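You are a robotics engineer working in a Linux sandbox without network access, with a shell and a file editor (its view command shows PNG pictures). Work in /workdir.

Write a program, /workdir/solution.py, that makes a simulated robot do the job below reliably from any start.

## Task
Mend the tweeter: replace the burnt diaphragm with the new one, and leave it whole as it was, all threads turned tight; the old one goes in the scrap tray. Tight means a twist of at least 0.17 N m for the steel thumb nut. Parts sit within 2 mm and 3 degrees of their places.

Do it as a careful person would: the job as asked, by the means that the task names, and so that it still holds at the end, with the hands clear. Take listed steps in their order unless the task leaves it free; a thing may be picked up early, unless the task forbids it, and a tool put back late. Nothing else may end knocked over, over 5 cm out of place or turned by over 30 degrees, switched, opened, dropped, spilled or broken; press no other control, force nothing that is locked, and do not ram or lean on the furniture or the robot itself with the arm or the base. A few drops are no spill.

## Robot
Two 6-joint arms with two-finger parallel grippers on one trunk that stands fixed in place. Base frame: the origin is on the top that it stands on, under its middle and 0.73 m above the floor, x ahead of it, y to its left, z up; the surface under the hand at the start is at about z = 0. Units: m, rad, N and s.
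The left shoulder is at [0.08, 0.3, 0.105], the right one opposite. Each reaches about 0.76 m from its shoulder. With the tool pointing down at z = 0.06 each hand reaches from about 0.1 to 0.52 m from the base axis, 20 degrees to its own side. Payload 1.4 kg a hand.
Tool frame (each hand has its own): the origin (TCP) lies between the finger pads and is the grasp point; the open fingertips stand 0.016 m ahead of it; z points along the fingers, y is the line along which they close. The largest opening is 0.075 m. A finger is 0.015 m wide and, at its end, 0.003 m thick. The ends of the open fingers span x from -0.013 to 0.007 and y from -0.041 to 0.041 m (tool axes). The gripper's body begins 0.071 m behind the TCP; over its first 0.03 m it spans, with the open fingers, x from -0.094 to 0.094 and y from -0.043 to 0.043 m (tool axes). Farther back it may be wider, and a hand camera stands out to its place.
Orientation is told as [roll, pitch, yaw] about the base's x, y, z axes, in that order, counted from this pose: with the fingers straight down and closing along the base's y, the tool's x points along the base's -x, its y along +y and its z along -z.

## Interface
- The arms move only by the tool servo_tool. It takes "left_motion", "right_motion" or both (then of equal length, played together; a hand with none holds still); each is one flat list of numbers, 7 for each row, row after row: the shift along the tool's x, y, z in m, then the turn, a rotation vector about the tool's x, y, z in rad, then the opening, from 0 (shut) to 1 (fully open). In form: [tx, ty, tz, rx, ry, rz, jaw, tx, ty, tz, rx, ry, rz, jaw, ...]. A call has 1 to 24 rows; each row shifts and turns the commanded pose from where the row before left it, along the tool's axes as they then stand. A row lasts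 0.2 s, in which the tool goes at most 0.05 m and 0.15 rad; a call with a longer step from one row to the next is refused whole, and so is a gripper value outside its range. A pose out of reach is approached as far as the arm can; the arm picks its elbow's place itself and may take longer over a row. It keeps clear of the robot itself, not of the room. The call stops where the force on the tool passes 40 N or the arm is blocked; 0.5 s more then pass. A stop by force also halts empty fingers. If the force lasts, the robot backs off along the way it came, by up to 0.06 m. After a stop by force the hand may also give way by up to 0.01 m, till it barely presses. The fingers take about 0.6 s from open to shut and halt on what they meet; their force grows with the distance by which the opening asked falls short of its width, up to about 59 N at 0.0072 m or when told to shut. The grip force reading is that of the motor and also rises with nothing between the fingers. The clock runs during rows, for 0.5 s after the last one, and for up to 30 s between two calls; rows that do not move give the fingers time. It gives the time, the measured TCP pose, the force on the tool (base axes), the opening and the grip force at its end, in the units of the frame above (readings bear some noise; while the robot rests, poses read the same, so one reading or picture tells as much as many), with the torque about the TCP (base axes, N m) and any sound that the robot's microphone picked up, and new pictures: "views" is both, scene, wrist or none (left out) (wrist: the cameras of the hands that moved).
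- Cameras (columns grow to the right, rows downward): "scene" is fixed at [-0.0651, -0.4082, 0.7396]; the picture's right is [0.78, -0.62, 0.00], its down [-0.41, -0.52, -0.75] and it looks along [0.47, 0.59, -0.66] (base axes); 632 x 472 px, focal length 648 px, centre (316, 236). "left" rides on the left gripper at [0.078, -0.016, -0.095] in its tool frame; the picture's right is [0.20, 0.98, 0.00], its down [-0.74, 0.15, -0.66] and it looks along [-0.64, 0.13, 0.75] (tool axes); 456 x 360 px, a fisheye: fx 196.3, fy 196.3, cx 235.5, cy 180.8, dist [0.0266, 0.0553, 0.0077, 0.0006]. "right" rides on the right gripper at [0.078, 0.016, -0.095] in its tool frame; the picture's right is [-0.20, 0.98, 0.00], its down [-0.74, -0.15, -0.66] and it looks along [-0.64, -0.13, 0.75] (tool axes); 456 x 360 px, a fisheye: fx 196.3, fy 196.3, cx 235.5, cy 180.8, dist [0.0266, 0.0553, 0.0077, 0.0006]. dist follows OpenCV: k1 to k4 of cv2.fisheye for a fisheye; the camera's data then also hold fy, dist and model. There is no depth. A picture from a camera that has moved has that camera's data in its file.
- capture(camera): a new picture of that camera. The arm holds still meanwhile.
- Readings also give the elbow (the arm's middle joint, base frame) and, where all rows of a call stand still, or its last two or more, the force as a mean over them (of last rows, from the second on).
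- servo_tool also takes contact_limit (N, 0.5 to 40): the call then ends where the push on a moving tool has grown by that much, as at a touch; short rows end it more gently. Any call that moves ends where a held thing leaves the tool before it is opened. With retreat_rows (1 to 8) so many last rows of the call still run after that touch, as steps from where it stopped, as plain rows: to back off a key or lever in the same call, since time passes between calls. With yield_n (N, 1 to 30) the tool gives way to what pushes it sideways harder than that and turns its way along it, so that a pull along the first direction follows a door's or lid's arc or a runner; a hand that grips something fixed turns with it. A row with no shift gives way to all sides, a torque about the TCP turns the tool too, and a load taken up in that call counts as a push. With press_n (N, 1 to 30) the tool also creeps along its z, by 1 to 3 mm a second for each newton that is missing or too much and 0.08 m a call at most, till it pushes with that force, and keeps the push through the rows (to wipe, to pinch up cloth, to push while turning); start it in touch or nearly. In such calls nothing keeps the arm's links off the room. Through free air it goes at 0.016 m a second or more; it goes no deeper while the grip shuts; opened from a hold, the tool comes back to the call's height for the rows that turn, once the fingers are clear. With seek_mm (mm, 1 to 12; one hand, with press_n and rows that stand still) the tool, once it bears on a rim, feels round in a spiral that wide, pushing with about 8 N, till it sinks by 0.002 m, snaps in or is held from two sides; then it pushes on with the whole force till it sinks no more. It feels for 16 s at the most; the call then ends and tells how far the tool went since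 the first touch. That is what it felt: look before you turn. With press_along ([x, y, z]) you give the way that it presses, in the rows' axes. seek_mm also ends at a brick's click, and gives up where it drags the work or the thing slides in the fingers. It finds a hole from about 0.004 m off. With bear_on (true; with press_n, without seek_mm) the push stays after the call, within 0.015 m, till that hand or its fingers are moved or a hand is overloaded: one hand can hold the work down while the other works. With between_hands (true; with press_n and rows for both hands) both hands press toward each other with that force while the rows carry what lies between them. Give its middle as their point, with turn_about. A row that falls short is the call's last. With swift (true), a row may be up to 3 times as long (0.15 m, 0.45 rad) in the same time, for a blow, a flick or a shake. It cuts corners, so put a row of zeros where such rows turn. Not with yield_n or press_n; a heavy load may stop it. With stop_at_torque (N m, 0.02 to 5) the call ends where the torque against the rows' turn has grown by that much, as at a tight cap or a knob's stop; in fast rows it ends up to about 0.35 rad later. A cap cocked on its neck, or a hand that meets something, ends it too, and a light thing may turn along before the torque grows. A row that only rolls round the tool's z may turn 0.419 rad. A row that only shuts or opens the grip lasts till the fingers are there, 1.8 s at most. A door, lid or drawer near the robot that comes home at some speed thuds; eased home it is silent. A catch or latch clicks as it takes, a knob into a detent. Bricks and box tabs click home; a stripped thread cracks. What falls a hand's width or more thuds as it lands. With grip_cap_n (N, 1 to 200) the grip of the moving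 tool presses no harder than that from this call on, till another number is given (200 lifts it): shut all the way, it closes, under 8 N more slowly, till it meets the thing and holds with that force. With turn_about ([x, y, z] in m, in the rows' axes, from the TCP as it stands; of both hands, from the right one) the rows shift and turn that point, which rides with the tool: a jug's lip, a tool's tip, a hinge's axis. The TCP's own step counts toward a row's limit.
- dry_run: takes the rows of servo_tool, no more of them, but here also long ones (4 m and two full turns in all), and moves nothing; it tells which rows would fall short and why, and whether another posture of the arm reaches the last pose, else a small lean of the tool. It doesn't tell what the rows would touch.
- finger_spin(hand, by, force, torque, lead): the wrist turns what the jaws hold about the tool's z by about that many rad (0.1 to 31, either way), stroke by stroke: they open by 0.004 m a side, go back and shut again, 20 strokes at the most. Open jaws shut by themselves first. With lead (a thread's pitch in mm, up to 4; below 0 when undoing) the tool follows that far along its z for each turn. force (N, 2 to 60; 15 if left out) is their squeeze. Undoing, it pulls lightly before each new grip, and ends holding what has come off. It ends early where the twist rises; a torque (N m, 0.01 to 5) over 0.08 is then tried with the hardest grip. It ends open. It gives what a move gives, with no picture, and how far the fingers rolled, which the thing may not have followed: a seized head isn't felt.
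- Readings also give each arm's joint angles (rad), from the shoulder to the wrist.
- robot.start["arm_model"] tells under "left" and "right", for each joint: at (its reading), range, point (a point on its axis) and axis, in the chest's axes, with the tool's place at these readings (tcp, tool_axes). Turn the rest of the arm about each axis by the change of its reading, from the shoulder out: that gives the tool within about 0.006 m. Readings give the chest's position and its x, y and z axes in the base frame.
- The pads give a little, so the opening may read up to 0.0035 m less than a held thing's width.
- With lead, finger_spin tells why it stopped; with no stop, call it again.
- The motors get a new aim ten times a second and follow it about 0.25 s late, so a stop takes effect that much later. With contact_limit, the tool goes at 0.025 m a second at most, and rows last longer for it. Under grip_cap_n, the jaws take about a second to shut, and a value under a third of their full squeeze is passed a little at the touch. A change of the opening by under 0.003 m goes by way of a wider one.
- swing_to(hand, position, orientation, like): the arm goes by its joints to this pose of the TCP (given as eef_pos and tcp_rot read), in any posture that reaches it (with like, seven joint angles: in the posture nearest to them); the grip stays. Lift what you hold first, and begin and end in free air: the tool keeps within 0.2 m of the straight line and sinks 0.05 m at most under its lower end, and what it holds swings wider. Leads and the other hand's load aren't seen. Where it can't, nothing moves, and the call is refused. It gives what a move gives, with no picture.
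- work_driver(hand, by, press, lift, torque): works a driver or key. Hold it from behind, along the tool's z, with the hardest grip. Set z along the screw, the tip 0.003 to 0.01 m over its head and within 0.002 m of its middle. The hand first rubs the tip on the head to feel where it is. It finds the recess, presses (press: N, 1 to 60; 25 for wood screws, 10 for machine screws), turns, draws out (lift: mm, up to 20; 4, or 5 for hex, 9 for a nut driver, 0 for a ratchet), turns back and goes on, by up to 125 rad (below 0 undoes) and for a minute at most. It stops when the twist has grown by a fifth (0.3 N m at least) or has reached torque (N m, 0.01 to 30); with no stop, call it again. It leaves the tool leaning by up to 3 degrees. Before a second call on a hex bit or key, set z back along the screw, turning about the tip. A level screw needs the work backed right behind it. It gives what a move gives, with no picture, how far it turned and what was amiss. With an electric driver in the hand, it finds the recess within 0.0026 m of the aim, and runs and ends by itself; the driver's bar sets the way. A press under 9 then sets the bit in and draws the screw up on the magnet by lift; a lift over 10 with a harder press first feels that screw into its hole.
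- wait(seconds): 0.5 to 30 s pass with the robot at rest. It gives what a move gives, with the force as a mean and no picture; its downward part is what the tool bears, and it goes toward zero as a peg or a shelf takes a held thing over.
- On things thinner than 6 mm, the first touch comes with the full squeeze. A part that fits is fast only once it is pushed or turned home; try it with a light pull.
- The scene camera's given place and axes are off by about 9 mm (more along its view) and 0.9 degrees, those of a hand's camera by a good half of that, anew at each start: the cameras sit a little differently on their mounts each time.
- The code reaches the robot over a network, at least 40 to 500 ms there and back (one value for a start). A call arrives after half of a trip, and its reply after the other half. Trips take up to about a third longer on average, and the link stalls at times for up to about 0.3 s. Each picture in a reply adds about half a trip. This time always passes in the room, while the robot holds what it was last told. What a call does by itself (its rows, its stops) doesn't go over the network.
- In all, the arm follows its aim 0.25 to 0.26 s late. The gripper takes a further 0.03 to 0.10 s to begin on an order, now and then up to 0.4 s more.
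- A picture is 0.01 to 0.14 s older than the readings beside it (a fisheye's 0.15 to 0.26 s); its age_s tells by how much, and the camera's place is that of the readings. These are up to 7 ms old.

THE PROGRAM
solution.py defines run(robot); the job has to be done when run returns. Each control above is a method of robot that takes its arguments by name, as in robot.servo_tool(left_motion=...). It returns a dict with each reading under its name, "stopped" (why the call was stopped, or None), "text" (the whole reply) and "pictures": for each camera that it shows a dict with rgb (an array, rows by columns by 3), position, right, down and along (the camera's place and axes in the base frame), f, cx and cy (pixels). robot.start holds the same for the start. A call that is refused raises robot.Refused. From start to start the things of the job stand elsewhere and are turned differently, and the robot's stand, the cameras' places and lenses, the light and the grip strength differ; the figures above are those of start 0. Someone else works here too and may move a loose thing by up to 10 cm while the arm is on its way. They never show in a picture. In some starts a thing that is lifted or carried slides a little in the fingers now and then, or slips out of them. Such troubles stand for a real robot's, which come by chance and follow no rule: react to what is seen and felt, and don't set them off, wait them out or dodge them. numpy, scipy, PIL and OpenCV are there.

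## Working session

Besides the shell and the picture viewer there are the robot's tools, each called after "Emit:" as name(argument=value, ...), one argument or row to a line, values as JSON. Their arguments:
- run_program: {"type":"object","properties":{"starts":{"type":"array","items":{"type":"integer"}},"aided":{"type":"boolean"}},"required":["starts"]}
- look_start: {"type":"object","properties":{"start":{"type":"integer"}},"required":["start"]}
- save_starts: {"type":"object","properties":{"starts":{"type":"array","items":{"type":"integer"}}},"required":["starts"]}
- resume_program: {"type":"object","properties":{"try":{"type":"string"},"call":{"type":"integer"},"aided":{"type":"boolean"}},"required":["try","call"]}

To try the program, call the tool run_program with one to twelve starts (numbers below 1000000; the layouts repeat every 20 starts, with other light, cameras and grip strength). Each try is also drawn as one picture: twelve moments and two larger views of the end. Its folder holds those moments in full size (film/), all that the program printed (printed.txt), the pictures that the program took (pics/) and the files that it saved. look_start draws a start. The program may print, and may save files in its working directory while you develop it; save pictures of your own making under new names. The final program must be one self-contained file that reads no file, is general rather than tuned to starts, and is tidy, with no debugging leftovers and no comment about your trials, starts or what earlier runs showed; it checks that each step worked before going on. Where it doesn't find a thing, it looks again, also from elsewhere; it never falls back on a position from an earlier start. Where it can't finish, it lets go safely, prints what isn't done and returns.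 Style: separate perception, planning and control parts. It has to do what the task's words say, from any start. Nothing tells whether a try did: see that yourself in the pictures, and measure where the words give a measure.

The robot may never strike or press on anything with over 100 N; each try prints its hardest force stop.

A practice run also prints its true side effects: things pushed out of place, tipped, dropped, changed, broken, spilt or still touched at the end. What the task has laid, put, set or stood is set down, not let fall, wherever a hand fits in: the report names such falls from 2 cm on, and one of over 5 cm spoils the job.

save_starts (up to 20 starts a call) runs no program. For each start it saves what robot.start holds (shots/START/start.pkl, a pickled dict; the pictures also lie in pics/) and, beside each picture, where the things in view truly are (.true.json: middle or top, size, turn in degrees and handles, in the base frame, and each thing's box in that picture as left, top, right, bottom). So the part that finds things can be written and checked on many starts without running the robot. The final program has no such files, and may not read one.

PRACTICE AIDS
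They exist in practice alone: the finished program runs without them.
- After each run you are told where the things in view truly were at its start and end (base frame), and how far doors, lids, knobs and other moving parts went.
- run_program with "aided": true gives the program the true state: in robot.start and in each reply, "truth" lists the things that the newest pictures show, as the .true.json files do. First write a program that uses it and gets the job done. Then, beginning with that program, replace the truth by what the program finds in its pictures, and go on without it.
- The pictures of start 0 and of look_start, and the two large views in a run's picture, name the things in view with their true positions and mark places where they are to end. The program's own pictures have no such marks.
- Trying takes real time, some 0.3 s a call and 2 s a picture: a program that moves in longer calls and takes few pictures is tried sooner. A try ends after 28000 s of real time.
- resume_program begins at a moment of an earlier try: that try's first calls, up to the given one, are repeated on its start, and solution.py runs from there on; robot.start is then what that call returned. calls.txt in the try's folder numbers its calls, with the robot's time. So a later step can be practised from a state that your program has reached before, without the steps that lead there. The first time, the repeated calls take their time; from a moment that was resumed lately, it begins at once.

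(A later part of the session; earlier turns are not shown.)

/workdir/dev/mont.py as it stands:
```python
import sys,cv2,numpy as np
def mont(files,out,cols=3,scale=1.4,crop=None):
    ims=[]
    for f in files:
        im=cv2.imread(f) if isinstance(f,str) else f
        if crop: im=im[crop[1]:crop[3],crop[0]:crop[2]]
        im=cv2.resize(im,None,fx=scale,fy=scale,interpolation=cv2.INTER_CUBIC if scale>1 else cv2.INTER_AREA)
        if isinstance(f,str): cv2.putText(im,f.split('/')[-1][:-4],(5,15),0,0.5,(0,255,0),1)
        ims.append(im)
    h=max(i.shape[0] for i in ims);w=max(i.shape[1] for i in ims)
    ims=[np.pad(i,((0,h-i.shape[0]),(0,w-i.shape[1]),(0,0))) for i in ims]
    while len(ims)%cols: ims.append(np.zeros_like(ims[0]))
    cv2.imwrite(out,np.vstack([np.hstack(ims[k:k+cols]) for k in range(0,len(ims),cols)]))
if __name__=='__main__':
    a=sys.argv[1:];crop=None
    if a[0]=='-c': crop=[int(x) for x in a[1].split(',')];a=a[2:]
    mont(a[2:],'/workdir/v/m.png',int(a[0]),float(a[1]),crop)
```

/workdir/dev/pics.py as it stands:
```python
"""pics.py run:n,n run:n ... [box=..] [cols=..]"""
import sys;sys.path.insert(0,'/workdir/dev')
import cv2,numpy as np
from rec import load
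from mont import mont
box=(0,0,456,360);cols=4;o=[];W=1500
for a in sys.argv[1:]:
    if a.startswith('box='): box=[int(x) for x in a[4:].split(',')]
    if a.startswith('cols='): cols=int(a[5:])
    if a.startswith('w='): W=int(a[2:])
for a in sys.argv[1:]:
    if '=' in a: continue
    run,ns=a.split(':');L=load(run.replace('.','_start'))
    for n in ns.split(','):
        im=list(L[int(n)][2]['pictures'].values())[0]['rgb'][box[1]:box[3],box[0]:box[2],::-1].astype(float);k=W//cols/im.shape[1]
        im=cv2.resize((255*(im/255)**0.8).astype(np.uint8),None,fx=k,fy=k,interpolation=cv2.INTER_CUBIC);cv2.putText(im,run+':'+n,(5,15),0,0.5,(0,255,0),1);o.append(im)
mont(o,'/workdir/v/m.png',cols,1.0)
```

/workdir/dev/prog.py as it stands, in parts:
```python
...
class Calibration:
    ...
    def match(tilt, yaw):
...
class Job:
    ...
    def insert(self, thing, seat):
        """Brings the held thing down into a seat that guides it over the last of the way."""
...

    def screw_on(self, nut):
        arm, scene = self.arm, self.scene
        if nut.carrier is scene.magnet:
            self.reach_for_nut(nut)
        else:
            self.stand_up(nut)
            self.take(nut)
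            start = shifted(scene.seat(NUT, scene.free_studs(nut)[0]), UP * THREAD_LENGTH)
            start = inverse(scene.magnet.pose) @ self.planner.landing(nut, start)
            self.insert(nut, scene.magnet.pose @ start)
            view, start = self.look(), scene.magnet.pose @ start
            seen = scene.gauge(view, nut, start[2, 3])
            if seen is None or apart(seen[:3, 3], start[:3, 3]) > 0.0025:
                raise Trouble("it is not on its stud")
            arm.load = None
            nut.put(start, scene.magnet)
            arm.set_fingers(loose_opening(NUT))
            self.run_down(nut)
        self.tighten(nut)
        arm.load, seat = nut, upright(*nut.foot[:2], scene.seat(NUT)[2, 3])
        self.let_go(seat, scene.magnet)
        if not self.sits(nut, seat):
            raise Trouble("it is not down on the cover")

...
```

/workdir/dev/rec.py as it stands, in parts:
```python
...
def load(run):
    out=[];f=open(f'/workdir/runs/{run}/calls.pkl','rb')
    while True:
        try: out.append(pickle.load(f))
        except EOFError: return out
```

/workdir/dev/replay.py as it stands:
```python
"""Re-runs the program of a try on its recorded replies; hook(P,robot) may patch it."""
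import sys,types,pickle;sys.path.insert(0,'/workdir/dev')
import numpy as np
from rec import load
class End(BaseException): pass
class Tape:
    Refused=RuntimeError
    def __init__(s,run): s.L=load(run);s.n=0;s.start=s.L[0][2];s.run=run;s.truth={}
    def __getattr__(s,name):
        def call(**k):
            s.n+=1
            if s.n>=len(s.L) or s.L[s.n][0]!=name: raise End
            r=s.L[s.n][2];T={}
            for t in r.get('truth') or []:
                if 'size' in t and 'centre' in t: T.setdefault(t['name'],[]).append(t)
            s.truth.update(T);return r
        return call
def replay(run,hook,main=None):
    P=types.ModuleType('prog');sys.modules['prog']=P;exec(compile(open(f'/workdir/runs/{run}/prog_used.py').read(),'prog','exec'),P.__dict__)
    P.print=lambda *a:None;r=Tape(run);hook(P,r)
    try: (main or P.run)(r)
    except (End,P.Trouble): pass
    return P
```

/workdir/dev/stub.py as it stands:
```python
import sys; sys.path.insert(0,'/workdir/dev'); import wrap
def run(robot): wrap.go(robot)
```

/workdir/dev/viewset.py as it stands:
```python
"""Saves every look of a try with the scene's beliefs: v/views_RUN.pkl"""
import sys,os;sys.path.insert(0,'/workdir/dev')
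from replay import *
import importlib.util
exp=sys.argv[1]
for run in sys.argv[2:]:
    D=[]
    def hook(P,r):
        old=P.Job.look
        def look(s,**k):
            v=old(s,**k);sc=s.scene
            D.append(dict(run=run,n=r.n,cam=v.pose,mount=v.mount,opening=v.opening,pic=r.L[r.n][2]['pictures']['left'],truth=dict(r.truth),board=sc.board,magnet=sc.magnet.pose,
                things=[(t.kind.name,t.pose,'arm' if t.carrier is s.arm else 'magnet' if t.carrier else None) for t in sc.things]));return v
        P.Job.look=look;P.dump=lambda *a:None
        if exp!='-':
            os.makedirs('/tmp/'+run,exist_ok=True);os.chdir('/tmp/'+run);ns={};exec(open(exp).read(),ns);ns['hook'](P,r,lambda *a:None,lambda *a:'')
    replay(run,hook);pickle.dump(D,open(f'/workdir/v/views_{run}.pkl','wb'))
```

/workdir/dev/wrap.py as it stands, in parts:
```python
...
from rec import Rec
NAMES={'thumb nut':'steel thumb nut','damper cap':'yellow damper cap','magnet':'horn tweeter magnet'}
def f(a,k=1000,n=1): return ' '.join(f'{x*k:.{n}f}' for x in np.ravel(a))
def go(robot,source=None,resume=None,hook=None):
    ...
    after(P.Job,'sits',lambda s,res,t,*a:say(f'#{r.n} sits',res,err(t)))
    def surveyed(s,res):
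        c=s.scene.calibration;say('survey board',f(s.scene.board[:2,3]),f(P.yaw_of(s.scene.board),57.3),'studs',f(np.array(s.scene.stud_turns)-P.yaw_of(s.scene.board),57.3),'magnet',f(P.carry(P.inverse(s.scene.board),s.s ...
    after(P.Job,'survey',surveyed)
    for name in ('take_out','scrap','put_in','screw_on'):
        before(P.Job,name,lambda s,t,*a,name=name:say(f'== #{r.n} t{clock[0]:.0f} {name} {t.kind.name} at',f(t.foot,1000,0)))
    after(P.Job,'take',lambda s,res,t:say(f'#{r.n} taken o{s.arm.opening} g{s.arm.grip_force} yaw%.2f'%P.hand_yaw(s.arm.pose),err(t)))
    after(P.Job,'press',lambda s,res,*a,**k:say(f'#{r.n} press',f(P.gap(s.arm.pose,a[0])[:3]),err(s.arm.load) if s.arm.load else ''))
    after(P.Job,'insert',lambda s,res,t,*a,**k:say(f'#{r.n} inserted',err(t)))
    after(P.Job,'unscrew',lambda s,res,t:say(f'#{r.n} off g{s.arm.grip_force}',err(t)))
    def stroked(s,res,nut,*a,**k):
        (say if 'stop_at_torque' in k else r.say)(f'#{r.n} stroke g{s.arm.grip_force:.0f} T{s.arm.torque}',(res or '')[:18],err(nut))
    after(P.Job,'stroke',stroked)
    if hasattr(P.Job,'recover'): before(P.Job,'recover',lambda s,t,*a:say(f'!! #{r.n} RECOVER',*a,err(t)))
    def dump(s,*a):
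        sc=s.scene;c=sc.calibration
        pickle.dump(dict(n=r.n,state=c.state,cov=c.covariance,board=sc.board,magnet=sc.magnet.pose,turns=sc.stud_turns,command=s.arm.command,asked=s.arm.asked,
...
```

Emit:
run_program(
  starts=[41,42,43,45,46,47,49,51,53,55,57,59],
  aided=true,
)

```text
start 41: the program ran to its end; ended at 814 s after 391 calls; force stops 0; side effects: none; picture: runs/014_start41/film.png
truly, at the start (base frame, m): new diaphragm middle [0.389, 0.327, 0.02], turned 105.0 degrees; rear cover middle [0.367, 0.065, 0.069], turned -90.0 degrees; steel thumb nut middle [0.41, 0.065, 0.089], turned -90.0 degrees; steel thumb nut middle [0.346, 0.102, 0.089], turned -90.0 degrees; steel thumb nut middle [0.346, 0.028, 0.089], turned -90.0 degrees; scrap tray top [0.387, -0.145, 0.015], turned -90.0 degrees; scrap tray middle [0.387, -0.145, 0.023], turned -90.0 degrees; horn tweeter magnet middle [0.367, 0.065, 0.049], turned -90.0 degrees; repair board middle [0.357, 0.065, 0.006], turned -90.0 degrees; tweeter leaflet middle [0.65, 0.06, 0.133], turned -93.0 degrees; flight case left latch middle [0.488, -0.617, -0.015], turned to 0.0 degrees (shut 0.0, open 70.0); cable reeler crank middle [0.306, 0.68, 0.312], turned to 0.0 degrees (shut 0.0, open 360.0)
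truly, at the end (base frame, m): rear cover middle [0.367, 0.065, 0.069], turned -91.0 degrees; steel thumb nut middle [0.41, 0.065, 0.089], turned 160.0 degrees; steel thumb nut middle [0.346, 0.102, 0.089], turned 169.0 degrees; steel thumb nut middle [0.346, 0.028, 0.089], turned -111.0 degrees; burnt diaphragm middle [0.386, -0.146, 0.024], turned -90.0 degrees; scrap tray top [0.387, -0.145, 0.015], turned -90.0 degrees; horn tweeter magnet middle [0.367, 0.065, 0.049], turned -90.0 degrees; repair board middle [0.357, 0.065, 0.006], turned -90.0 degrees; scrap tray middle [0.387, -0.145, 0.023], turned -90.0 degrees; flight case left latch middle [0.488, -0.617, -0.015], turned to 0.0 degrees (shut 0.0, open 70.0); tweeter leaflet middle [0.65, 0.06, 0.133], turned -93.0 degrees
truly, parts that move: flight case left latch turns from 0 (shut) to 70 (open) degrees: 0 at the start, 0 to 0 on the way, 0 at the end; cable reeler crank turns from 0 (shut) to 360 (open) degrees: 0 at the start, 0 to 0 on the way, 0 at the end

start 42: the program ran to its end; ended at 260 s after 88 calls; force stops 0; side effects: none; picture: runs/014_start42/film.png
truly, at the start (base frame, m): new diaphragm middle [0.379, 0.266, 0.02], turned -56.0 degrees; rear cover middle [0.367, 0.065, 0.069], turned -90.0 degrees; steel thumb nut middle [0.41, 0.065, 0.089], turned -90.0 degrees; steel thumb nut middle [0.346, 0.102, 0.089], turned -90.0 degrees; steel thumb nut middle [0.346, 0.028, 0.089], turned -90.0 degrees; scrap tray top [0.387, -0.145, 0.015], turned -90.0 degrees; scrap tray middle [0.387, -0.145, 0.023], turned -90.0 degrees; horn tweeter magnet middle [0.367, 0.065, 0.049], turned -90.0 degrees; repair board middle [0.357, 0.065, 0.006], turned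 -90.0 degrees; tweeter leaflet middle [0.636, 0.164, 0.133], turned -91.0 degrees; flight case left latch middle [0.488, -0.617, -0.015], turned to 0.0 degrees (shut 0.0, open 70.0); cable reeler crank middle [0.306, 0.68, 0.312], turned to 0.0 degrees (shut 0.0, open 360.0)
truly, at the end (base frame, m): new diaphragm middle [0.379, 0.266, 0.02], turned -56.0 degrees; rear cover middle [0.367, 0.065, 0.069], turned -90.0 degrees; steel thumb nut middle [0.266, 0.129, 0.024], turned -104.0 degrees; steel thumb nut middle [0.331, 0.074, 0.089], turned -70.0 degrees; steel thumb nut middle [0.346, 0.028, 0.089], turned -90.0 degrees; scrap tray top [0.387, -0.145, 0.015], turned -90.0 degrees; horn tweeter magnet middle [0.367, 0.065, 0.049], turned -90.0 degrees; repair board middle [0.357, 0.065, 0.006], turned -90.0 degrees; scrap tray middle [0.387, -0.145, 0.023], turned -90.0 degrees; tweeter leaflet middle [0.636, 0.164, 0.133], turned -91.0 degrees; flight case left latch middle [0.488, -0.617, -0.015], turned to 0.0 degrees (shut 0.0, open 70.0)
truly, parts that move: flight case left latch turns from 0 (shut) to 70 (open) degrees: 0 at the start, 0 to 0 on the way, 0 at the end; cable reeler crank turns from 0 (shut) to 360 (open) degrees: 0 at the start, 0 to 0 on the way, 0 at the end
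thumb nut: it slipped from the fingers
thumb nut: its place is out of reach
thumb nut: its place is out of reach
thumb nut: its place is out of reach
thumb nut: its place is out of reach
thumb nut: its place is out of reach
thumb nut: its place is out of reach
thumb nut: its place is out of reach

start 43: the program ran to its end; ended at 880 s after 434 calls; force stops 0; side effects: none; picture: runs/014_start43/film.png
truly, at the start (base frame, m): new diaphragm middle [0.323, 0.304, 0.02], turned -152.0 degrees; rear cover middle [0.367, 0.065, 0.069], turned -90.0 degrees; steel thumb nut middle [0.41, 0.065, 0.089], turned -90.0 degrees; steel thumb nut middle [0.346, 0.102, 0.089], turned -90.0 degrees; steel thumb nut middle [0.346, 0.028, 0.089], turned -90.0 degrees; scrap tray top [0.387, -0.145, 0.015], turned -90.0 degrees; scrap tray middle [0.387, -0.145, 0.023], turned -90.0 degrees; horn tweeter magnet middle [0.367, 0.065, 0.049], turned -90.0 degrees; repair board middle [0.357, 0.065, 0.006], turned -90.0 degrees; flight case left latch middle [0.488, -0.617, -0.015], turned to 0.0 degrees (shut 0.0, open 70.0); tweeter leaflet middle [0.65, 0.032, 0.133], turned -86.0 degrees
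truly, at the end (base frame, m): rear cover middle [0.368, 0.065, 0.069], turned -91.0 degrees; steel thumb nut middle [0.411, 0.065, 0.089], turned -112.0 degrees; steel thumb nut middle [0.346, 0.102, 0.089], turned -50.0 degrees; steel thumb nut middle [0.346, 0.028, 0.089], turned -173.0 degrees; burnt diaphragm middle [0.385, -0.146, 0.024], turned -135.0 degrees; scrap tray top [0.387, -0.145, 0.015], turned -90.0 degrees; horn tweeter magnet middle [0.368, 0.065, 0.049], turned -90.0 degrees; repair board middle [0.357, 0.065, 0.006], turned -90.0 degrees; scrap tray middle [0.387, -0.145, 0.023], turned -90.0 degrees; flight case left latch middle [0.488, -0.617, -0.015], turned to 0.0 degrees (shut 0.0, open 70.0); tweeter leaflet middle [0.65, 0.032, 0.133], turned -86.0 degrees
truly, parts that move: flight case left latch turns from 0 (shut) to 70 (open) degrees: 0 at the start, 0 to 0 on the way, 0 at the end
burnt diaphragm: the scrap tray is not where it was
burnt diaphragm: the burnt diaphragm is not where it was
rear cover: it slipped from the fingers

start 45: the program ran to its end; ended at 944 s after 389 calls; force stops 0; side effects: none; picture: runs/014_start45/film.png
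truly, at the start (base frame, m): new diaphragm middle [0.444, 0.229, 0.02], turned -90.0 degrees; rear cover middle [0.367, 0.065, 0.069], turned -90.0 degrees; steel thumb nut middle [0.41, 0.065, 0.089], turned -90.0 degrees; steel thumb nut middle [0.346, 0.102, 0.089], turned -90.0 degrees; steel thumb nut middle [0.346, 0.028, 0.089], turned -90.0 degrees; scrap tray top [0.387, -0.145, 0.015], turned -90.0 degrees; scrap tray middle [0.387, -0.145, 0.023], turned -90.0 degrees; horn tweeter magnet middle [0.367, 0.065, 0.049], turned -90.0 degrees; repair board middle [0.357, 0.065, 0.006], turned -90.0 degrees; tweeter leaflet middle [0.653, 0.088, 0.133], turned -94.0 degrees; flight case left latch middle [0.488, -0.617, -0.015], turned to 0.0 degrees (shut 0.0, open 70.0); cable reeler crank middle [0.306, 0.68, 0.312], turned to 0.0 degrees (shut 0.0, open 360.0)
truly, at the end (base frame, m): rear cover middle [0.367, 0.065, 0.069], turned -90.0 degrees; steel thumb nut middle [0.41, 0.065, 0.089], turned -78.0 degrees; steel thumb nut middle [0.346, 0.102, 0.089], turned 75.0 degrees; steel thumb nut middle [0.346, 0.028, 0.089], turned -130.0 degrees; burnt diaphragm middle [0.389, -0.146, 0.024], turned -121.0 degrees; scrap tray top [0.387, -0.145, 0.015], turned -90.0 degrees; scrap tray middle [0.387, -0.145, 0.023], turned -90.0 degrees; horn tweeter magnet middle [0.367, 0.065, 0.049], turned -90.0 degrees; repair board middle [0.357, 0.065, 0.006], turned -90.0 degrees; flight case left latch middle [0.488, -0.617, -0.015], turned to 0.0 degrees (shut 0.0, open 70.0)
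truly, parts that move: flight case left latch turns from 0 (shut) to 70 (open) degrees: 0 at the start, 0 to 0 on the way, 0 at the end; cable reeler crank turns from 0 (shut) to 360 (open) degrees: 0 at the start, 0 to 0 on the way, 0 at the end

start 46: the program ran to its end; ended at 833 s after 389 calls; force stops 0; side effects: none; picture: runs/014_start46/film.png
truly, at the start (base frame, m): new diaphragm middle [0.341, 0.202, 0.02], turned -81.0 degrees; rear cover middle [0.367, 0.065, 0.069], turned -90.0 degrees; steel thumb nut middle [0.41, 0.065, 0.089], turned -90.0 degrees; steel thumb nut middle [0.346, 0.102, 0.089], turned -90.0 degrees; steel thumb nut middle [0.346, 0.028, 0.089], turned -90.0 degrees; scrap tray top [0.387, -0.145, 0.015], turned -90.0 degrees; scrap tray middle [0.387, -0.145, 0.023], turned -90.0 degrees; horn tweeter magnet middle [0.367, 0.065, 0.049], turned -90.0 degrees; repair board middle [0.357, 0.065, 0.006], turned -90.0 degrees; tweeter leaflet middle [0.649, 0.128, 0.133], turned -89.0 degrees; flight case left latch middle [0.488, -0.617, -0.015], turned to 0.0 degrees (shut 0.0, open 70.0); cable reeler crank middle [0.306, 0.68, 0.312], turned to 0.0 degrees (shut 0.0, open 360.0)
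truly, at the end (base frame, m): rear cover middle [0.367, 0.064, 0.069], turned -90.0 degrees; steel thumb nut middle [0.41, 0.065, 0.089], turned -135.0 degrees; steel thumb nut middle [0.346, 0.102, 0.089], turned 135.0 degrees; steel thumb nut middle [0.345, 0.028, 0.089], turned -113.0 degrees; burnt diaphragm middle [0.389, -0.147, 0.024], turned -90.0 degrees; scrap tray top [0.387, -0.145, 0.015], turned -90.0 degrees; horn tweeter magnet middle [0.367, 0.065, 0.049], turned -90.0 degrees; scrap tray middle [0.387, -0.145, 0.023], turned -90.0 degrees; repair board middle [0.357, 0.065, 0.006], turned -90.0 degrees; flight case left latch middle [0.488, -0.617, -0.015], turned to 0.0 degrees (shut 0.0, open 70.0); tweeter leaflet middle [0.649, 0.128, 0.133], turned -89.0 degrees
truly, parts that move: flight case left latch turns from 0 (shut) to 70 (open) degrees: 0 at the start, 0 to 0 on the way, 0 at the end; cable reeler crank turns from 0 (shut) to 360 (open) degrees: 0 at the start, 0 to 0 on the way, 0 at the end

start 47: the program ran to its end; ended at 919 s after 395 calls; force stops 0; side effects: none; picture: runs/014_start47/film.png
truly, at the start (base frame, m): new diaphragm middle [0.444, 0.231, 0.02], turned 12.0 degrees; rear cover middle [0.367, 0.065, 0.069], turned -90.0 degrees; steel thumb nut middle [0.41, 0.065, 0.089], turned -90.0 degrees; steel thumb nut middle [0.346, 0.102, 0.089], turned -90.0 degrees; steel thumb nut middle [0.346, 0.028, 0.089], turned -90.0 degrees; scrap tray top [0.387, -0.145, 0.015], turned -90.0 degrees; scrap tray middle [0.387, -0.145, 0.023], turned -90.0 degrees; horn tweeter magnet middle [0.367, 0.065, 0.049], turned -90.0 degrees; repair board middle [0.357, 0.065, 0.006], turned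 -90.0 degrees; flight case left latch middle [0.488, -0.617, -0.015], turned to 0.0 degrees (shut 0.0, open 70.0); tweeter leaflet middle [0.641, 0.0, 0.133], turned -88.0 degrees; cable reeler crank middle [0.306, 0.68, 0.312], turned to 0.0 degrees (shut 0.0, open 360.0)
truly, at the end (base frame, m): rear cover middle [0.368, 0.065, 0.069], turned -90.0 degrees; steel thumb nut middle [0.411, 0.065, 0.089], turned -34.0 degrees; steel thumb nut middle [0.346, 0.103, 0.089], turned -96.0 degrees; steel thumb nut middle [0.346, 0.028, 0.089], turned -152.0 degrees; burnt diaphragm middle [0.388, -0.146, 0.024], turned -121.0 degrees; scrap tray top [0.387, -0.145, 0.015], turned -90.0 degrees; horn tweeter magnet middle [0.368, 0.065, 0.049], turned -90.0 degrees; repair board middle [0.357, 0.065, 0.006], turned -90.0 degrees; scrap tray middle [0.387, -0.145, 0.023], turned -90.0 degrees; flight case left latch middle [0.488, -0.617, -0.015], turned to 0.0 degrees (shut 0.0, open 70.0)
truly, parts that move: flight case left latch turns from 0 (shut) to 70 (open) degrees: 0 at the start, 0 to 0 on the way, 0 at the end; cable reeler crank turns from 0 (shut) to 360 (open) degrees: 0 at the start, 0 to 0 on the way, 0 at the end

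start 49: the program ran to its end; ended at 996 s after 445 calls; force stops 0; side effects: none; picture: runs/014_start49/film.png
truly, at the start (base frame, m): new diaphragm middle [0.33, 0.186, 0.02], turned 95.0 degrees; rear cover middle [0.367, 0.065, 0.069], turned -90.0 degrees; steel thumb nut middle [0.41, 0.065, 0.089], turned -90.0 degrees; steel thumb nut middle [0.346, 0.102, 0.089], turned -90.0 degrees; steel thumb nut middle [0.346, 0.028, 0.089], turned -90.0 degrees; scrap tray top [0.387, -0.145, 0.015], turned -90.0 degrees; scrap tray middle [0.387, -0.145, 0.023], turned -90.0 degrees; horn tweeter magnet middle [0.367, 0.065, 0.049], turned -90.0 degrees; repair board middle [0.357, 0.065, 0.006], turned -90.0 degrees; flight case left latch middle [0.488, -0.617, -0.015], turned to 0.0 degrees (shut 0.0, open 70.0); tweeter leaflet middle [0.653, 0.0, 0.133], turned -92.0 degrees
truly, at the end (base frame, m): rear cover middle [0.367, 0.065, 0.069], turned -90.0 degrees; steel thumb nut middle [0.41, 0.064, 0.089], turned -78.0 degrees; steel thumb nut middle [0.346, 0.102, 0.089], turned -146.0 degrees; steel thumb nut middle [0.345, 0.027, 0.089], turned 83.0 degrees; burnt diaphragm middle [0.388, -0.151, 0.024], turned -121.0 degrees; scrap tray top [0.387, -0.145, 0.015], turned -90.0 degrees; horn tweeter magnet middle [0.367, 0.064, 0.049], turned -90.0 degrees; repair board middle [0.357, 0.065, 0.006], turned -90.0 degrees; scrap tray middle [0.387, -0.145, 0.023], turned -90.0 degrees; flight case left latch middle [0.488, -0.617, -0.015], turned to 0.0 degrees (shut 0.0, open 70.0)
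truly, parts that move: flight case left latch turns from 0 (shut) to 70 (open) degrees: 0 at the start, 0 to 0 on the way, 0 at the end
damper cap: it has slid in the fingers
thumb nut: it has slid in the fingers

start 51: the program ran to its end; ended at 853 s after 391 calls; force stops 0; side effects: none; picture: runs/014_start51/film.png
truly, at the start (base frame, m): new diaphragm middle [0.359, 0.278, 0.02], turned 99.0 degrees; rear cover middle [0.367, 0.065, 0.069], turned -90.0 degrees; steel thumb nut middle [0.41, 0.065, 0.089], turned -90.0 degrees; steel thumb nut middle [0.346, 0.102, 0.089], turned -90.0 degrees; steel thumb nut middle [0.346, 0.028, 0.089], turned -90.0 degrees; scrap tray top [0.372, -0.068, 0.015], turned 2.0 degrees; horn tweeter magnet middle [0.367, 0.065, 0.049], turned -90.0 degrees; scrap tray middle [0.372, -0.068, 0.023], turned 2.0 degrees; repair board middle [0.357, 0.065, 0.006], turned -90.0 degrees; tweeter leaflet middle [0.641, 0.075, 0.133], turned -90.0 degrees; flight case left latch middle [0.488, -0.617, -0.015], turned to 0.0 degrees (shut 0.0, open 70.0)
truly, at the end (base frame, m): rear cover middle [0.367, 0.065, 0.069], turned -90.0 degrees; steel thumb nut middle [0.41, 0.064, 0.089], turned -138.0 degrees; steel thumb nut middle [0.346, 0.102, 0.089], turned -171.0 degrees; steel thumb nut middle [0.345, 0.027, 0.089], turned 119.0 degrees; burnt diaphragm middle [0.372, -0.068, 0.024], turned 165.0 degrees; scrap tray top [0.372, -0.068, 0.015], turned 2.0 degrees; horn tweeter magnet middle [0.367, 0.064, 0.049], turned -90.0 degrees; repair board middle [0.357, 0.065, 0.006], turned -90.0 degrees; scrap tray middle [0.372, -0.068, 0.023], turned 2.0 degrees; flight case left latch middle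 [0.488, -0.617, -0.015], turned to 0.0 degrees (shut 0.0, open 70.0); tweeter leaflet middle [0.641, 0.075, 0.133], turned -90.0 degrees
truly, parts that move: flight case left latch turns from 0 (shut) to 70 (open) degrees: 0 at the start, 0 to 0 on the way, 0 at the end
thumb nut: the thumb nut is not where it was

start 53: the program ran to its end; ended at 846 s after 399 calls; force stops 0; side effects: none; picture: runs/014_start53/film.png
truly, at the start (base frame, m): new diaphragm middle [0.406, 0.217, 0.02], turned -97.0 degrees; rear cover middle [0.367, 0.065, 0.069], turned -90.0 degrees; steel thumb nut middle [0.41, 0.065, 0.089], turned -90.0 degrees; steel thumb nut middle [0.346, 0.102, 0.089], turned -90.0 degrees; steel thumb nut middle [0.346, 0.028, 0.089], turned -90.0 degrees; scrap tray top [0.387, -0.145, 0.015], turned -90.0 degrees; scrap tray middle [0.387, -0.145, 0.023], turned -90.0 degrees; horn tweeter magnet middle [0.367, 0.065, 0.049], turned -90.0 degrees; repair board middle [0.357, 0.065, 0.006], turned -90.0 degrees; tweeter leaflet middle [0.649, 0.06, 0.133], turned -93.0 degrees; flight case left latch middle [0.488, -0.617, -0.015], turned to 0.0 degrees (shut 0.0, open 70.0); cable reeler crank middle [0.306, 0.68, 0.312], turned to 0.0 degrees (shut 0.0, open 360.0)
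truly, at the end (base frame, m): rear cover middle [0.366, 0.064, 0.069], turned -91.0 degrees; steel thumb nut middle [0.41, 0.064, 0.089], turned 119.0 degrees; steel thumb nut middle [0.345, 0.102, 0.089], turned 117.0 degrees; steel thumb nut middle [0.345, 0.027, 0.089], turned -109.0 degrees; burnt diaphragm middle [0.385, -0.147, 0.024], turned -121.0 degrees; scrap tray top [0.387, -0.145, 0.015], turned -90.0 degrees; horn tweeter magnet middle [0.367, 0.065, 0.049], turned -90.0 degrees; scrap tray middle [0.387, -0.145, 0.023], turned -90.0 degrees; repair board middle [0.357, 0.065, 0.006], turned -90.0 degrees; flight case left latch middle [0.488, -0.617, -0.015], turned to 0.0 degrees (shut 0.0, open 70.0); tweeter leaflet middle [0.649, 0.06, 0.133], turned -93.0 degrees
truly, parts that move: flight case left latch turns from 0 (shut) to 70 (open) degrees: 0 at the start, 0 to 0 on the way, 0 at the end; cable reeler crank turns from 0 (shut) to 360 (open) degrees: 0 at the start, 0 to 0 on the way, 0 at the end

start 55: the program ran to its end; ended at 1037 s after 416 calls; force stops 0; side effects: none; picture: runs/014_start55/film.png
truly, at the start (base frame, m): new diaphragm middle [0.451, 0.207, 0.02], turned 40.0 degrees; rear cover middle [0.367, 0.065, 0.069], turned -90.0 degrees; steel thumb nut middle [0.41, 0.065, 0.089], turned -90.0 degrees; steel thumb nut middle [0.346, 0.102, 0.089], turned -90.0 degrees; steel thumb nut middle [0.346, 0.028, 0.089], turned -90.0 degrees; scrap tray top [0.387, -0.145, 0.015], turned -90.0 degrees; scrap tray middle [0.387, -0.145, 0.023], turned -90.0 degrees; horn tweeter magnet middle [0.367, 0.065, 0.049], turned -90.0 degrees; repair board middle [0.357, 0.065, 0.006], turned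 -90.0 degrees; tweeter leaflet middle [0.649, 0.035, 0.133], turned -88.0 degrees; flight case left latch middle [0.488, -0.617, -0.015], turned to 0.0 degrees (shut 0.0, open 70.0); cable reeler crank middle [0.306, 0.68, 0.312], turned to 0.0 degrees (shut 0.0, open 360.0)
truly, at the end (base frame, m): rear cover middle [0.367, 0.065, 0.069], turned -90.0 degrees; steel thumb nut middle [0.411, 0.065, 0.089], turned -108.0 degrees; steel thumb nut middle [0.346, 0.103, 0.089], turned -120.0 degrees; steel thumb nut middle [0.346, 0.028, 0.089], turned -113.0 degrees; burnt diaphragm middle [0.386, -0.143, 0.024], turned -119.0 degrees; scrap tray top [0.387, -0.145, 0.015], turned -90.0 degrees; horn tweeter magnet middle [0.368, 0.065, 0.049], turned -90.0 degrees; repair board middle [0.357, 0.065, 0.006], turned -90.0 degrees; scrap tray middle [0.387, -0.145, 0.023], turned -90.0 degrees; tweeter leaflet middle [0.649, 0.035, 0.133], turned -88.0 degrees
truly, parts that move: flight case left latch turns from 0 (shut) to 70 (open) degrees: 0 at the start, 0 to 0 on the way, 0 at the end; cable reeler crank turns from 0 (shut) to 360 (open) degrees: 0 at the start, 0 to 0 on the way, 0 at the end

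start 57: the program ran to its end; ended at 807 s after 390 calls; force stops 0; side effects: none; picture: runs/014_start57/film.png
truly, at the start (base frame, m): new diaphragm middle [0.264, 0.211, 0.02], turned -96.0 degrees; rear cover middle [0.367, 0.065, 0.069], turned -90.0 degrees; steel thumb nut middle [0.41, 0.065, 0.089], turned -90.0 degrees; steel thumb nut middle [0.346, 0.102, 0.089], turned -90.0 degrees; steel thumb nut middle [0.346, 0.028, 0.089], turned -90.0 degrees; scrap tray top [0.387, -0.145, 0.015], turned -90.0 degrees; scrap tray middle [0.387, -0.145, 0.023], turned -90.0 degrees; horn tweeter magnet middle [0.367, 0.065, 0.049], turned -90.0 degrees; repair board middle [0.357, 0.065, 0.006], turned -90.0 degrees; tweeter leaflet middle [0.639, 0.062, 0.133], turned -91.0 degrees; flight case left latch middle [0.488, -0.617, -0.015], turned to 0.0 degrees (shut 0.0, open 70.0)
truly, at the end (base frame, m): rear cover middle [0.366, 0.064, 0.069], turned -91.0 degrees; steel thumb nut middle [0.41, 0.064, 0.089], turned 179.0 degrees; steel thumb nut middle [0.345, 0.102, 0.089], turned 91.0 degrees; steel thumb nut middle [0.345, 0.027, 0.089], turned 114.0 degrees; burnt diaphragm middle [0.385, -0.148, 0.024], turned -121.0 degrees; scrap tray top [0.387, -0.145, 0.015], turned -90.0 degrees; horn tweeter magnet middle [0.367, 0.065, 0.049], turned -90.0 degrees; scrap tray middle [0.387, -0.145, 0.023], turned -90.0 degrees; repair board middle [0.357, 0.065, 0.006], turned -90.0 degrees; flight case left latch middle [0.488, -0.617, -0.015], turned to 0.0 degrees (shut 0.0, open 70.0); tweeter leaflet middle [0.639, 0.062, 0.133], turned -91.0 degrees
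truly, parts that move: flight case left latch turns from 0 (shut) to 70 (open) degrees: 0 at the start, 0 to 0 on the way, 0 at the end

start 59: the program ran to its end; ended at 805 s after 380 calls; force stops 0; side effects: none; picture: runs/014_start59/film.png
truly, at the start (base frame, m): new diaphragm middle [0.428, 0.21, 0.02], turned 93.0 degrees; rear cover middle [0.367, 0.065, 0.069], turned -90.0 degrees; steel thumb nut middle [0.41, 0.065, 0.089], turned -90.0 degrees; steel thumb nut middle [0.346, 0.102, 0.089], turned -90.0 degrees; steel thumb nut middle [0.346, 0.028, 0.089], turned -90.0 degrees; scrap tray top [0.387, -0.145, 0.015], turned -90.0 degrees; scrap tray middle [0.387, -0.145, 0.023], turned -90.0 degrees; horn tweeter magnet middle [0.367, 0.065, 0.049], turned -90.0 degrees; repair board middle [0.357, 0.065, 0.006], turned -90.0 degrees; tweeter leaflet middle [0.639, 0.048, 0.133], turned -90.0 degrees; flight case left latch middle [0.488, -0.617, -0.015], turned to 0.0 degrees (shut 0.0, open 70.0); cable reeler crank middle [0.306, 0.68, 0.312], turned to 0.0 degrees (shut 0.0, open 360.0)
truly, at the end (base frame, m): rear cover middle [0.367, 0.065, 0.069], turned -91.0 degrees; steel thumb nut middle [0.41, 0.065, 0.089], turned 151.0 degrees; steel thumb nut middle [0.346, 0.102, 0.089], turned 165.0 degrees; steel thumb nut middle [0.345, 0.028, 0.089], turned -91.0 degrees; burnt diaphragm middle [0.386, -0.143, 0.024], turned -90.0 degrees; scrap tray top [0.387, -0.145, 0.015], turned -90.0 degrees; horn tweeter magnet middle [0.367, 0.065, 0.049], turned -90.0 degrees; scrap tray middle [0.387, -0.145, 0.023], turned -90.0 degrees; repair board middle [0.357, 0.065, 0.006], turned -90.0 degrees; flight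 case left latch middle [0.488, -0.617, -0.015], turned to 0.0 degrees (shut 0.0, open 70.0); tweeter leaflet middle [0.639, 0.048, 0.133], turned -90.0 degrees
truly, parts that move: flight case left latch turns from 0 (shut) to 70 (open) degrees: 0 at the start, 0 to 0 on the way, 0 at the end; cable reeler crank turns from 0 (shut) to 360 (open) degrees: 0 at the start, 0 to 0 on the way, 0 at the end
thumb nut: the thumb nut does not rest as it seemed to
```

```bash
cd /workdir && cat > dev/audit.py <<'E'
"""audit.py RUN : per start, the parts' last true places, the tightening strokes, and the mishaps."""
import sys,glob,re;sys.path.insert(0,'/workdir/dev')
from rec import load
import numpy as np
for d in sorted(glob.glob(f'/workdir/runs/{sys.argv[1]}_start*'),key=lambda s:int(s.split('start')[-1])):
    run=d.split('/')[-1];L=load(run);last={};rel={}
    for n,(nm,k,r) in enumerate(L):
        T={}
        for t in r.get('truth') or []:
            if 'size' in t and 'centre' in t: T.setdefault(t['name'],[]).append(t)
        last.update(T)
        for name in ('new diaphragm','yellow damper cap','rear cover'):
            if name in T and 'horn tweeter magnet' in last: rel[name]=(np.subtract(T[name][0]['centre'],last['horn tweeter magnet'][0]['centre'])*1000).round(1).tolist()+[T[name][0]['tilt']]
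    S=open(d+'/sum.txt').read().split('\n');nuts=[];pecks=[]
    for l in S:
        if l.startswith('==') and ('screw_on' in l or 'put_in' in l): pecks.append(0)
        if ' descend ' in l and pecks: pecks[-1]+=1
        if ' inserted ' in l and 'yaw' in l: nuts.append([int(l.split('yaw')[-1]),[],None])
        m=re.match(r'#\d+ stroke g(\d+) T(\S+) (stopped in row (\d+))?.*yaw(-?\d+)',l)
        if m and nuts: nuts[-1][1].append(m[4] or '-');nuts[-1][2]=(nuts[-1][0]-int(m[5])+180)%360-180;g=m[1]
    print(run[4:],*[f'{k.split()[-1][:3]}{v}'.replace(' ','') for k,v in rel.items()],'|',*[f"{'/'.join(s)}:{a}" for y,s,a in nuts],'g'+(g if nuts else ''),'desc',*pecks,'wig',sum(' wiggle ' in l for l in S),'rec',sum('RECOVER' in l for l in S),S[-2][4:])
E
python3 dev/audit.py 014; grep -h -B2 "RECOVER" runs/014_start{43,49,51,59}/sum.txt | cut -c1-200; grep -B12 -A6 "slipped" runs/014_start42/sum.txt | cut -c1-200
```

```text
start41 dia[-1.0,-1.0,7.0,0] cov[0.0,0.0,20.0,0] cap[-1.0,0.0,16.0,0] | 20/3:34 21/3:39 23/3:35 g58 desc 2 2 3 2 2 2 wig 1 rec 0 #391 t814 cpu74
start42 dia[12.0,201.0,-29.0,0] cov[0.0,0.0,20.0,0] | g desc wig 0 rec 8 #88 t260 cpu43
start43 dia[0.0,0.0,7.0,0] cov[0.0,0.0,20.0,0] cap[1.0,-1.0,16.0,0] | 20/3:33 21/3:31 -/3:33 g43 desc 2 2 0 3 2 1 1 wig 1 rec 3 #434 t880 cpu94
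start45 dia[0.0,0.0,7.0,0] cov[0.0,0.0,20.0,0] cap[0.0,0.0,16.0,0] | 17/3:33 19/3:40 23/3:37 g59 desc 2 2 3 1 1 4 wig 1 rec 0 #389 t944 cpu75
start46 dia[0.0,-1.0,7.0,0] cov[0.0,-1.0,20.0,0] cap[-1.0,-1.0,16.0,0] | 23/3:34 23/3:35 -/3:33 g45 desc 2 2 3 2 1 1 wig 0 rec 0 #389 t833 cpu81
start47 dia[0.0,0.0,7.0,0] cov[0.0,0.0,20.0,0] cap[2.0,0.0,16.0,0] | -/5/3:33 21/7:35 20/5:36 g43 desc 2 2 3 3 2 1 wig 0 rec 0 #395 t919 cpu82
start49 dia[0.0,0.0,7.0,0] cov[0.0,1.0,20.0,0] cap[0.0,-1.0,16.0,0] | -/12/3:35 -/3:29 -/5/3:36 g59 desc 2 1 2 3 3 2 0 1 wig 0 rec 2 #445 t995 cpu81
start51 dia[1.0,1.0,7.0,0] cov[0.0,1.0,20.0,0] cap[1.0,0.0,16.0,0] | -/-/-/19/3:32 19/3:34 20/4:34 g45 desc 2 2 3 3 0 1 1 wig 1 rec 1 #391 t853 cpu78
start53 dia[0.0,0.0,7.0,0] cov[-1.0,-1.0,20.0,0] cap[0.0,0.0,16.0,0] | -/6/5:34 21/6:33 23/3:38 g53 desc 2 2 3 3 2 2 wig 0 rec 0 #399 t846 cpu81
start55 dia[0.0,0.0,7.0,0] cov[-1.0,0.0,20.0,0] cap[0.0,0.0,16.0,0] | 20/3:34 20/5:33 22/3:37 g52 desc 2 2 3 2 2 2 wig 0 rec 0 #416 t1037 cpu73
start57 dia[0.0,0.0,7.0,0] cov[-1.0,-1.0,20.0,0] cap[0.0,1.0,16.0,0] | -/14/5:33 20/3:29 20/5:34 g52 desc 2 2 3 2 2 3 wig 1 rec 0 #390 t808 cpu74
start59 dia[1.0,0.0,7.0,0] cov[0.0,0.0,20.0,0] cap[0.0,1.0,16.0,0] | 20/5:32 22/3:37 20/4:32 g50 desc 2 2 3 1 1 0 2 wig 1 rec 1 #380 t804 cpu74
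#170 WEAK b54/58 t15/41
#170 loc tray 5/35+0/0 NONE e[-0.2 -2.2 -0.0] z11
!! #170 RECOVER the scrap tray is not where it was e[-3.0 -0.7 0.3] z52 TILT28
--
#181 loc diaph 48/48+0/0 d[1.3 -21.3] e[-4.9 48.2 -0.4] z11
#183 loc diaph 0/46+0/0 NONE e[-6.9 69.2 -0.4] z11
!! #183 RECOVER the burnt diaphragm is not where it was e[-6.9 69.2 -0.4] z11
--
#269 taken o0.0289 g43.3 yaw-0.30 e[0.1 0.6 0.1] z16 dy-0.1
#270 STOP stopped in row 9 (left hand): the held thing left the tool; the commanded pose is now the measured one
!! #270 RECOVER it slipped from the fingers e[-38.6 -84.8 106.4] z11 dy8.8
--
#207 descend 0.1 0.2 23.8 e[1.0 2.2 -0.5] z82
#209 held 30/31+0/0 d[0.0 -1.2 -1.8|-0.3 -0.7 -0.0] e[0.7 0.7 -1.5] z77
!! #209 RECOVER it has slid in the fingers e[0.7 0.7 -1.5] z77
--
#391 held 0/0+1/1 d[0.4 0.1 0.8|-0.3 0.2 0.0] e[-0.7 1.7 1.2] z108
#393 held 0/0+0/0 NONE e[-0.4 1.7 1.1] z95 TILT2
!! #393 RECOVER it has slid in the fingers e[-0.4 1.7 1.1] z95 TILT2
--
#309 WEAK b115/115 t1/30
#309 loc nut 0/0+0/0 NONE e[21.3 56.6 -0.6] z11
!! #309 RECOVER the thumb nut is not where it was e[21.3 56.6 -0.6] z11
--
#328 WEAK b111/126 t35/60
#328 loc nut 0/0+0/0 d[5.6 8.8] e[-11.0 -28.2 -0.7] z11 axis 0.87 0.50 0.00
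!! #328 RECOVER the thumb nut does not rest as it seemed to e[-11.0 -28.2 -0.7] z11
#18 search new diaphragm True 377 274 20 axis -0.00 0.00 1.00 e[0.6 0.3 0.0] z11
#19 search scrap tray False 374 72 23 axis 0.00 0.00 1.00 e[-20.1 209.9 0.0] z11
#21 loc tray 4/35+0/0 d[-12.0 3.8] e[0.7 -2.1 -0.0] z11
#21 search scrap tray True 404 -138 23 axis 0.00 -0.00 1.00 e[0.7 -2.1 -0.0] z11
== #21 t40 take_out thumb nut at 417 75 76
#47 off g20.7 e[-1.0 -0.2 -0.3] z95
#49 held 0/0+1/1 d[0.1 0.1 1.2|-0.0 0.0 -0.0] e[-0.5 -0.3 0.6] z27
#50 press -1.5 -0.5 0.4 e[-0.4 -0.8 -0.2] z11
#53 loc nut 0/0+0/0 d[1.1 -0.1] e[0.6 -0.9 -0.6] z11
== #53 t143 take_out thumb nut at 351 109 76
#72 off g21.1 e[-0.2 0.4 -0.6] z96
#73 STOP stopped in row 14 (left hand): the held thing left the tool; the commanded pose is now the measured one
!! #73 RECOVER it slipped from the fingers e[-21.2 14.3 41.0] z76 yaw-90
#75 loc nut 0/0+0/0 d[2.1 6.5] e[7.6 -224.6 -61.7] z76 yaw-90 axis -0.99 0.16 0.00
#75 search thumb nut True 373 -189 27 axis -0.99 0.16 0.00 e[7.6 -224.6 -61.7] z76 yaw-90
== #75 t224 take_out thumb nut at 385 -191 27
!! #75 RECOVER its place is out of reach e[7.6 -224.6 -61.7] z76 yaw-90
#77 loc nut 0/0+0/0 NONE e[263.4 -128.4 -76.6] z76 yaw-90
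#77 loc nut 0/0+0/0 NONE e[185.4 -137.4 -76.6] z76 yaw-90
```

```bash
cd /workdir && grep -h -A1 "loc cap\|loc diaph\|loc cover" runs/014_start*/sum.txt | grep -B1 "sits" | grep loc | awk '{print $3,$5,$6,$7,$8,$9}' | sort | tr '\n' ';'; echo; grep "search\|RECOVER" runs/014_start42/sum.txt | cut -c1-120 | sed -n 5,30p; python3 dev/pics.py 014.42:75,77,79 014.43:170 014.49:393,391 cols=3 w=1700
```

```text
cap d[-0.0 1.4] e[-0.1 0.4 -0.3];cap d[-0.1 0.5] e[-0.1 0.5 -0.3];cap d[-1.1 -0.6] e[-0.1 0.4 -0.3];cap d[-1.4 0.1] e[-0.4 0.2 -0.4];cap d[0.1 -0.4] e[0.2 0.6 -0.3];cap d[0.2 1.2] e[0.3 0.2 -0.4];cap d[0.3 -0.3] e[-0.7 0.7 -0.3];cap d[0.3 0.1] e[0.4 0.1 -0.3];cap d[0.3 0.9] e[0.3 0.9 -0.4];cap d[1.0 -0.0] e[-1.0 -0.0 -0.3];cap d[1.2 0.1] e[0.2 0.1 -0.4];cover d[-0.0 -0.1] e[-0.0 -0.1 -0.2];cover d[-0.0 0.1] e[0.0 0.1 -0.1];cover d[-0.2 -0.1] e[-0.2 -0.1 -0.1];cover d[-0.2 0.2] e[-0.3 0.2 -0.3];cover d[-0.5 -0.2] e[0.5 -0.2 -0.2];cover d[-0.6 -0.2] e[0.4 -0.2 -0.2];cover d[-0.9 -0.2] e[0.1 -0.2 -0.1];cover d[0.1 -0.1] e[0.1 0.9 -0.1];cover d[0.1 0.0] e[-0.9 0.0 -0.2];cover d[0.2 -0.0] e[0.2 0.0 -0.2];cover d[0.4 0.2] e[0.4 0.2 -0.3];diaph d[-0.2 -0.6] e[-0.2 0.4 -0.2];diaph d[-0.4 -0.6] e[-0.4 0.4 -0.2];diaph d[-0.4 -0.6] e[-0.4 0.4 -0.3];diaph d[-0.4 -0.7] e[0.6 -0.7 -0.2];diaph d[-0.6 0.3] e[-0.5 0.3 -0.2];diaph d[-0.6 0.3] e[-0.6 0.2 -0.2];diaph d[-1.3 -0.9] e[-0.3 0.1 -0.2];diaph d[0.1 -0.4] e[-0.9 -0.4 -0.2];diaph d[0.2 0.2] e[-0.8 0.2 -0.2];diaph d[0.2 0.4] e[0.2 0.4 -0.2];diaph d[0.5 -0.1] e[0.5 -0.1 -0.2];
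#75 search thumb nut True 373 -189 27 axis -0.99 0.16 0.00 e[7.6 -224.6 -61.7] z76 yaw-90
!! #75 RECOVER its place is out of reach e[7.6 -224.6 -61.7] z76 yaw-90
#77 search thumb nut True 372 -189 27 axis -1.00 0.08 0.00 e[7.5 -224.2 -61.7] z76 yaw-90
!! #77 RECOVER its place is out of reach e[7.5 -224.2 -61.7] z76 yaw-90
#79 search thumb nut True 373 -189 27 axis -1.00 0.08 0.00 e[8.0 -224.5 -61.7] z76 yaw-90
!! #79 RECOVER its place is out of reach e[8.0 -224.5 -61.7] z76 yaw-90
#81 search thumb nut True 373 -189 27 axis -1.00 0.08 0.00 e[8.0 -224.5 -61.7] z76 yaw-90
!! #81 RECOVER its place is out of reach e[8.0 -224.5 -61.7] z76 yaw-90
#83 search thumb nut True 373 -189 27 axis -0.99 0.16 0.00 e[7.7 -224.4 -61.7] z76 yaw-90
!! #83 RECOVER its place is out of reach e[7.7 -224.4 -61.7] z76 yaw-90
#85 search thumb nut True 372 -189 27 axis -1.00 0.08 0.00 e[7.6 -224.0 -61.7] z76 yaw-90
!! #85 RECOVER its place is out of reach e[7.6 -224.0 -61.7] z76 yaw-90
#87 search thumb nut True 372 -189 27 axis -1.00 0.08 0.00 e[7.6 -223.9 -61.7] z76 yaw-90
!! #87 RECOVER its place is out of reach e[7.6 -223.9 -61.7] z76 yaw-90
```

View /workdir/v/m.png

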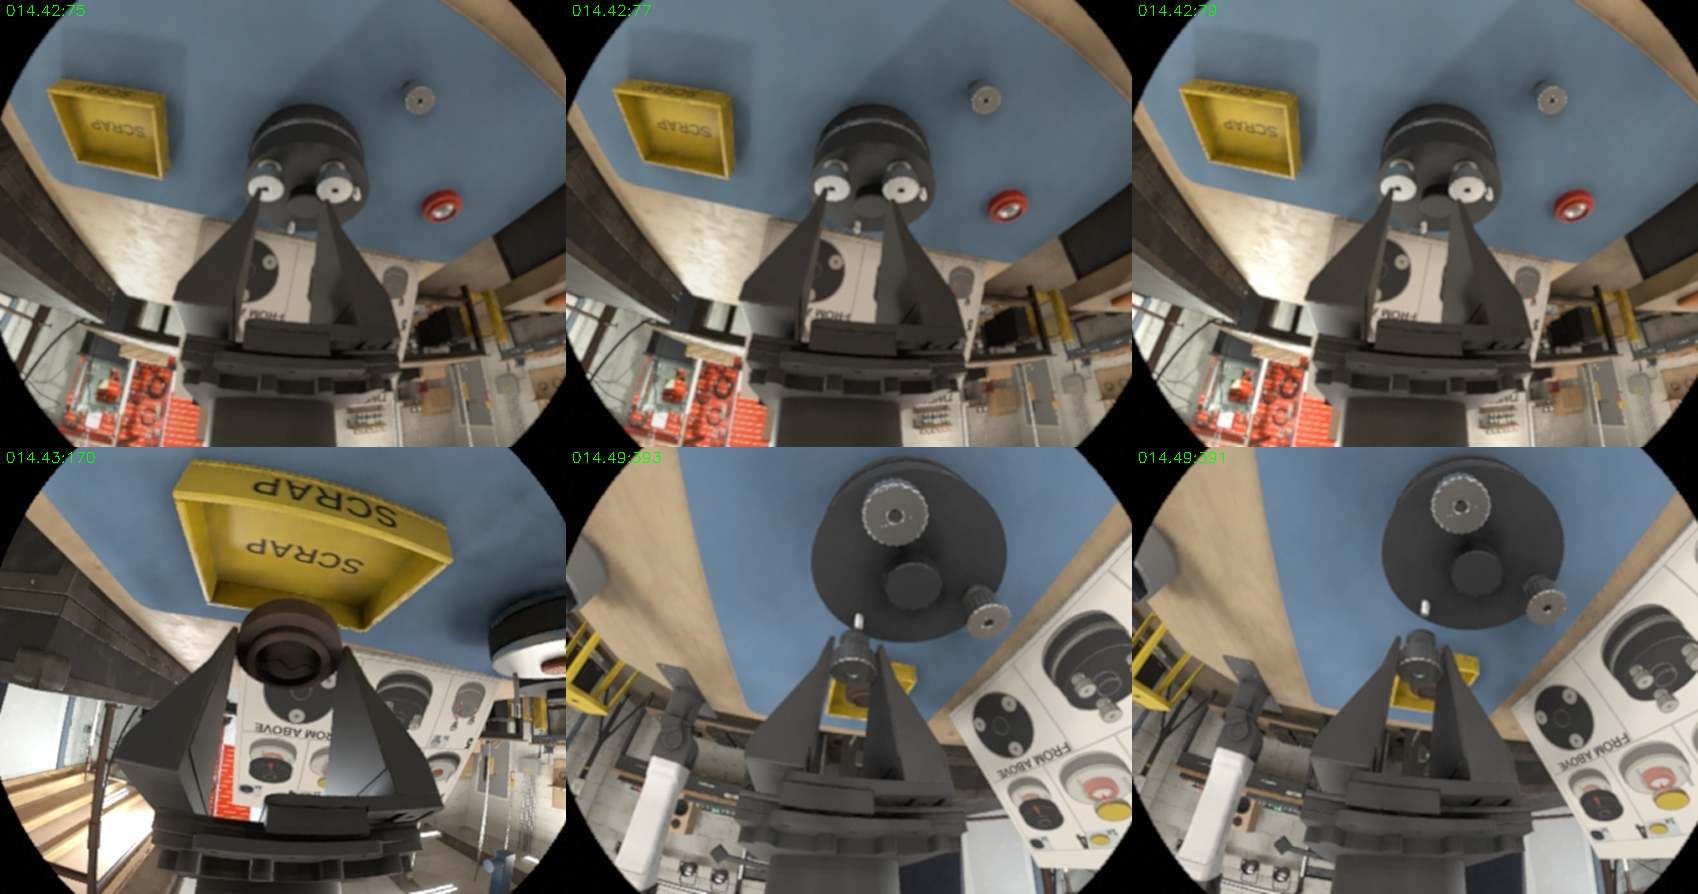

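```bash
cd /workdir && nproc && free -g | head -2 && time (ls runs | grep ^014 | OMP_NUM_THREADS=1 OPENBLAS_NUM_THREADS=1 xargs -P 6 -n 1 python3 dev/viewset.py - ) 2>&1 | tail -5; ls -la v/views_014* | awk '{print $5,$9}'
```

```text
2
               total        used        free      shared  buff/cache   available
Mem:               3           0           3           0           0           3
45121955 v/views_014_start41.pkl
12397594 v/views_014_start42.pkl
53544923 v/views_014_start43.pkl
45121795 v/views_014_start45.pkl
45616283 v/views_014_start46.pkl
46608694 v/views_014_start47.pkl
53057321 v/views_014_start49.pkl
46113296 v/views_014_start51.pkl
47105562 v/views_014_start53.pkl
45121766 v/views_014_start55.pkl
45618885 v/views_014_start57.pkl
45122661 v/views_014_start59.pkl
real	7m8.918s
user	13m25.235s
sys	0m25.391s
```

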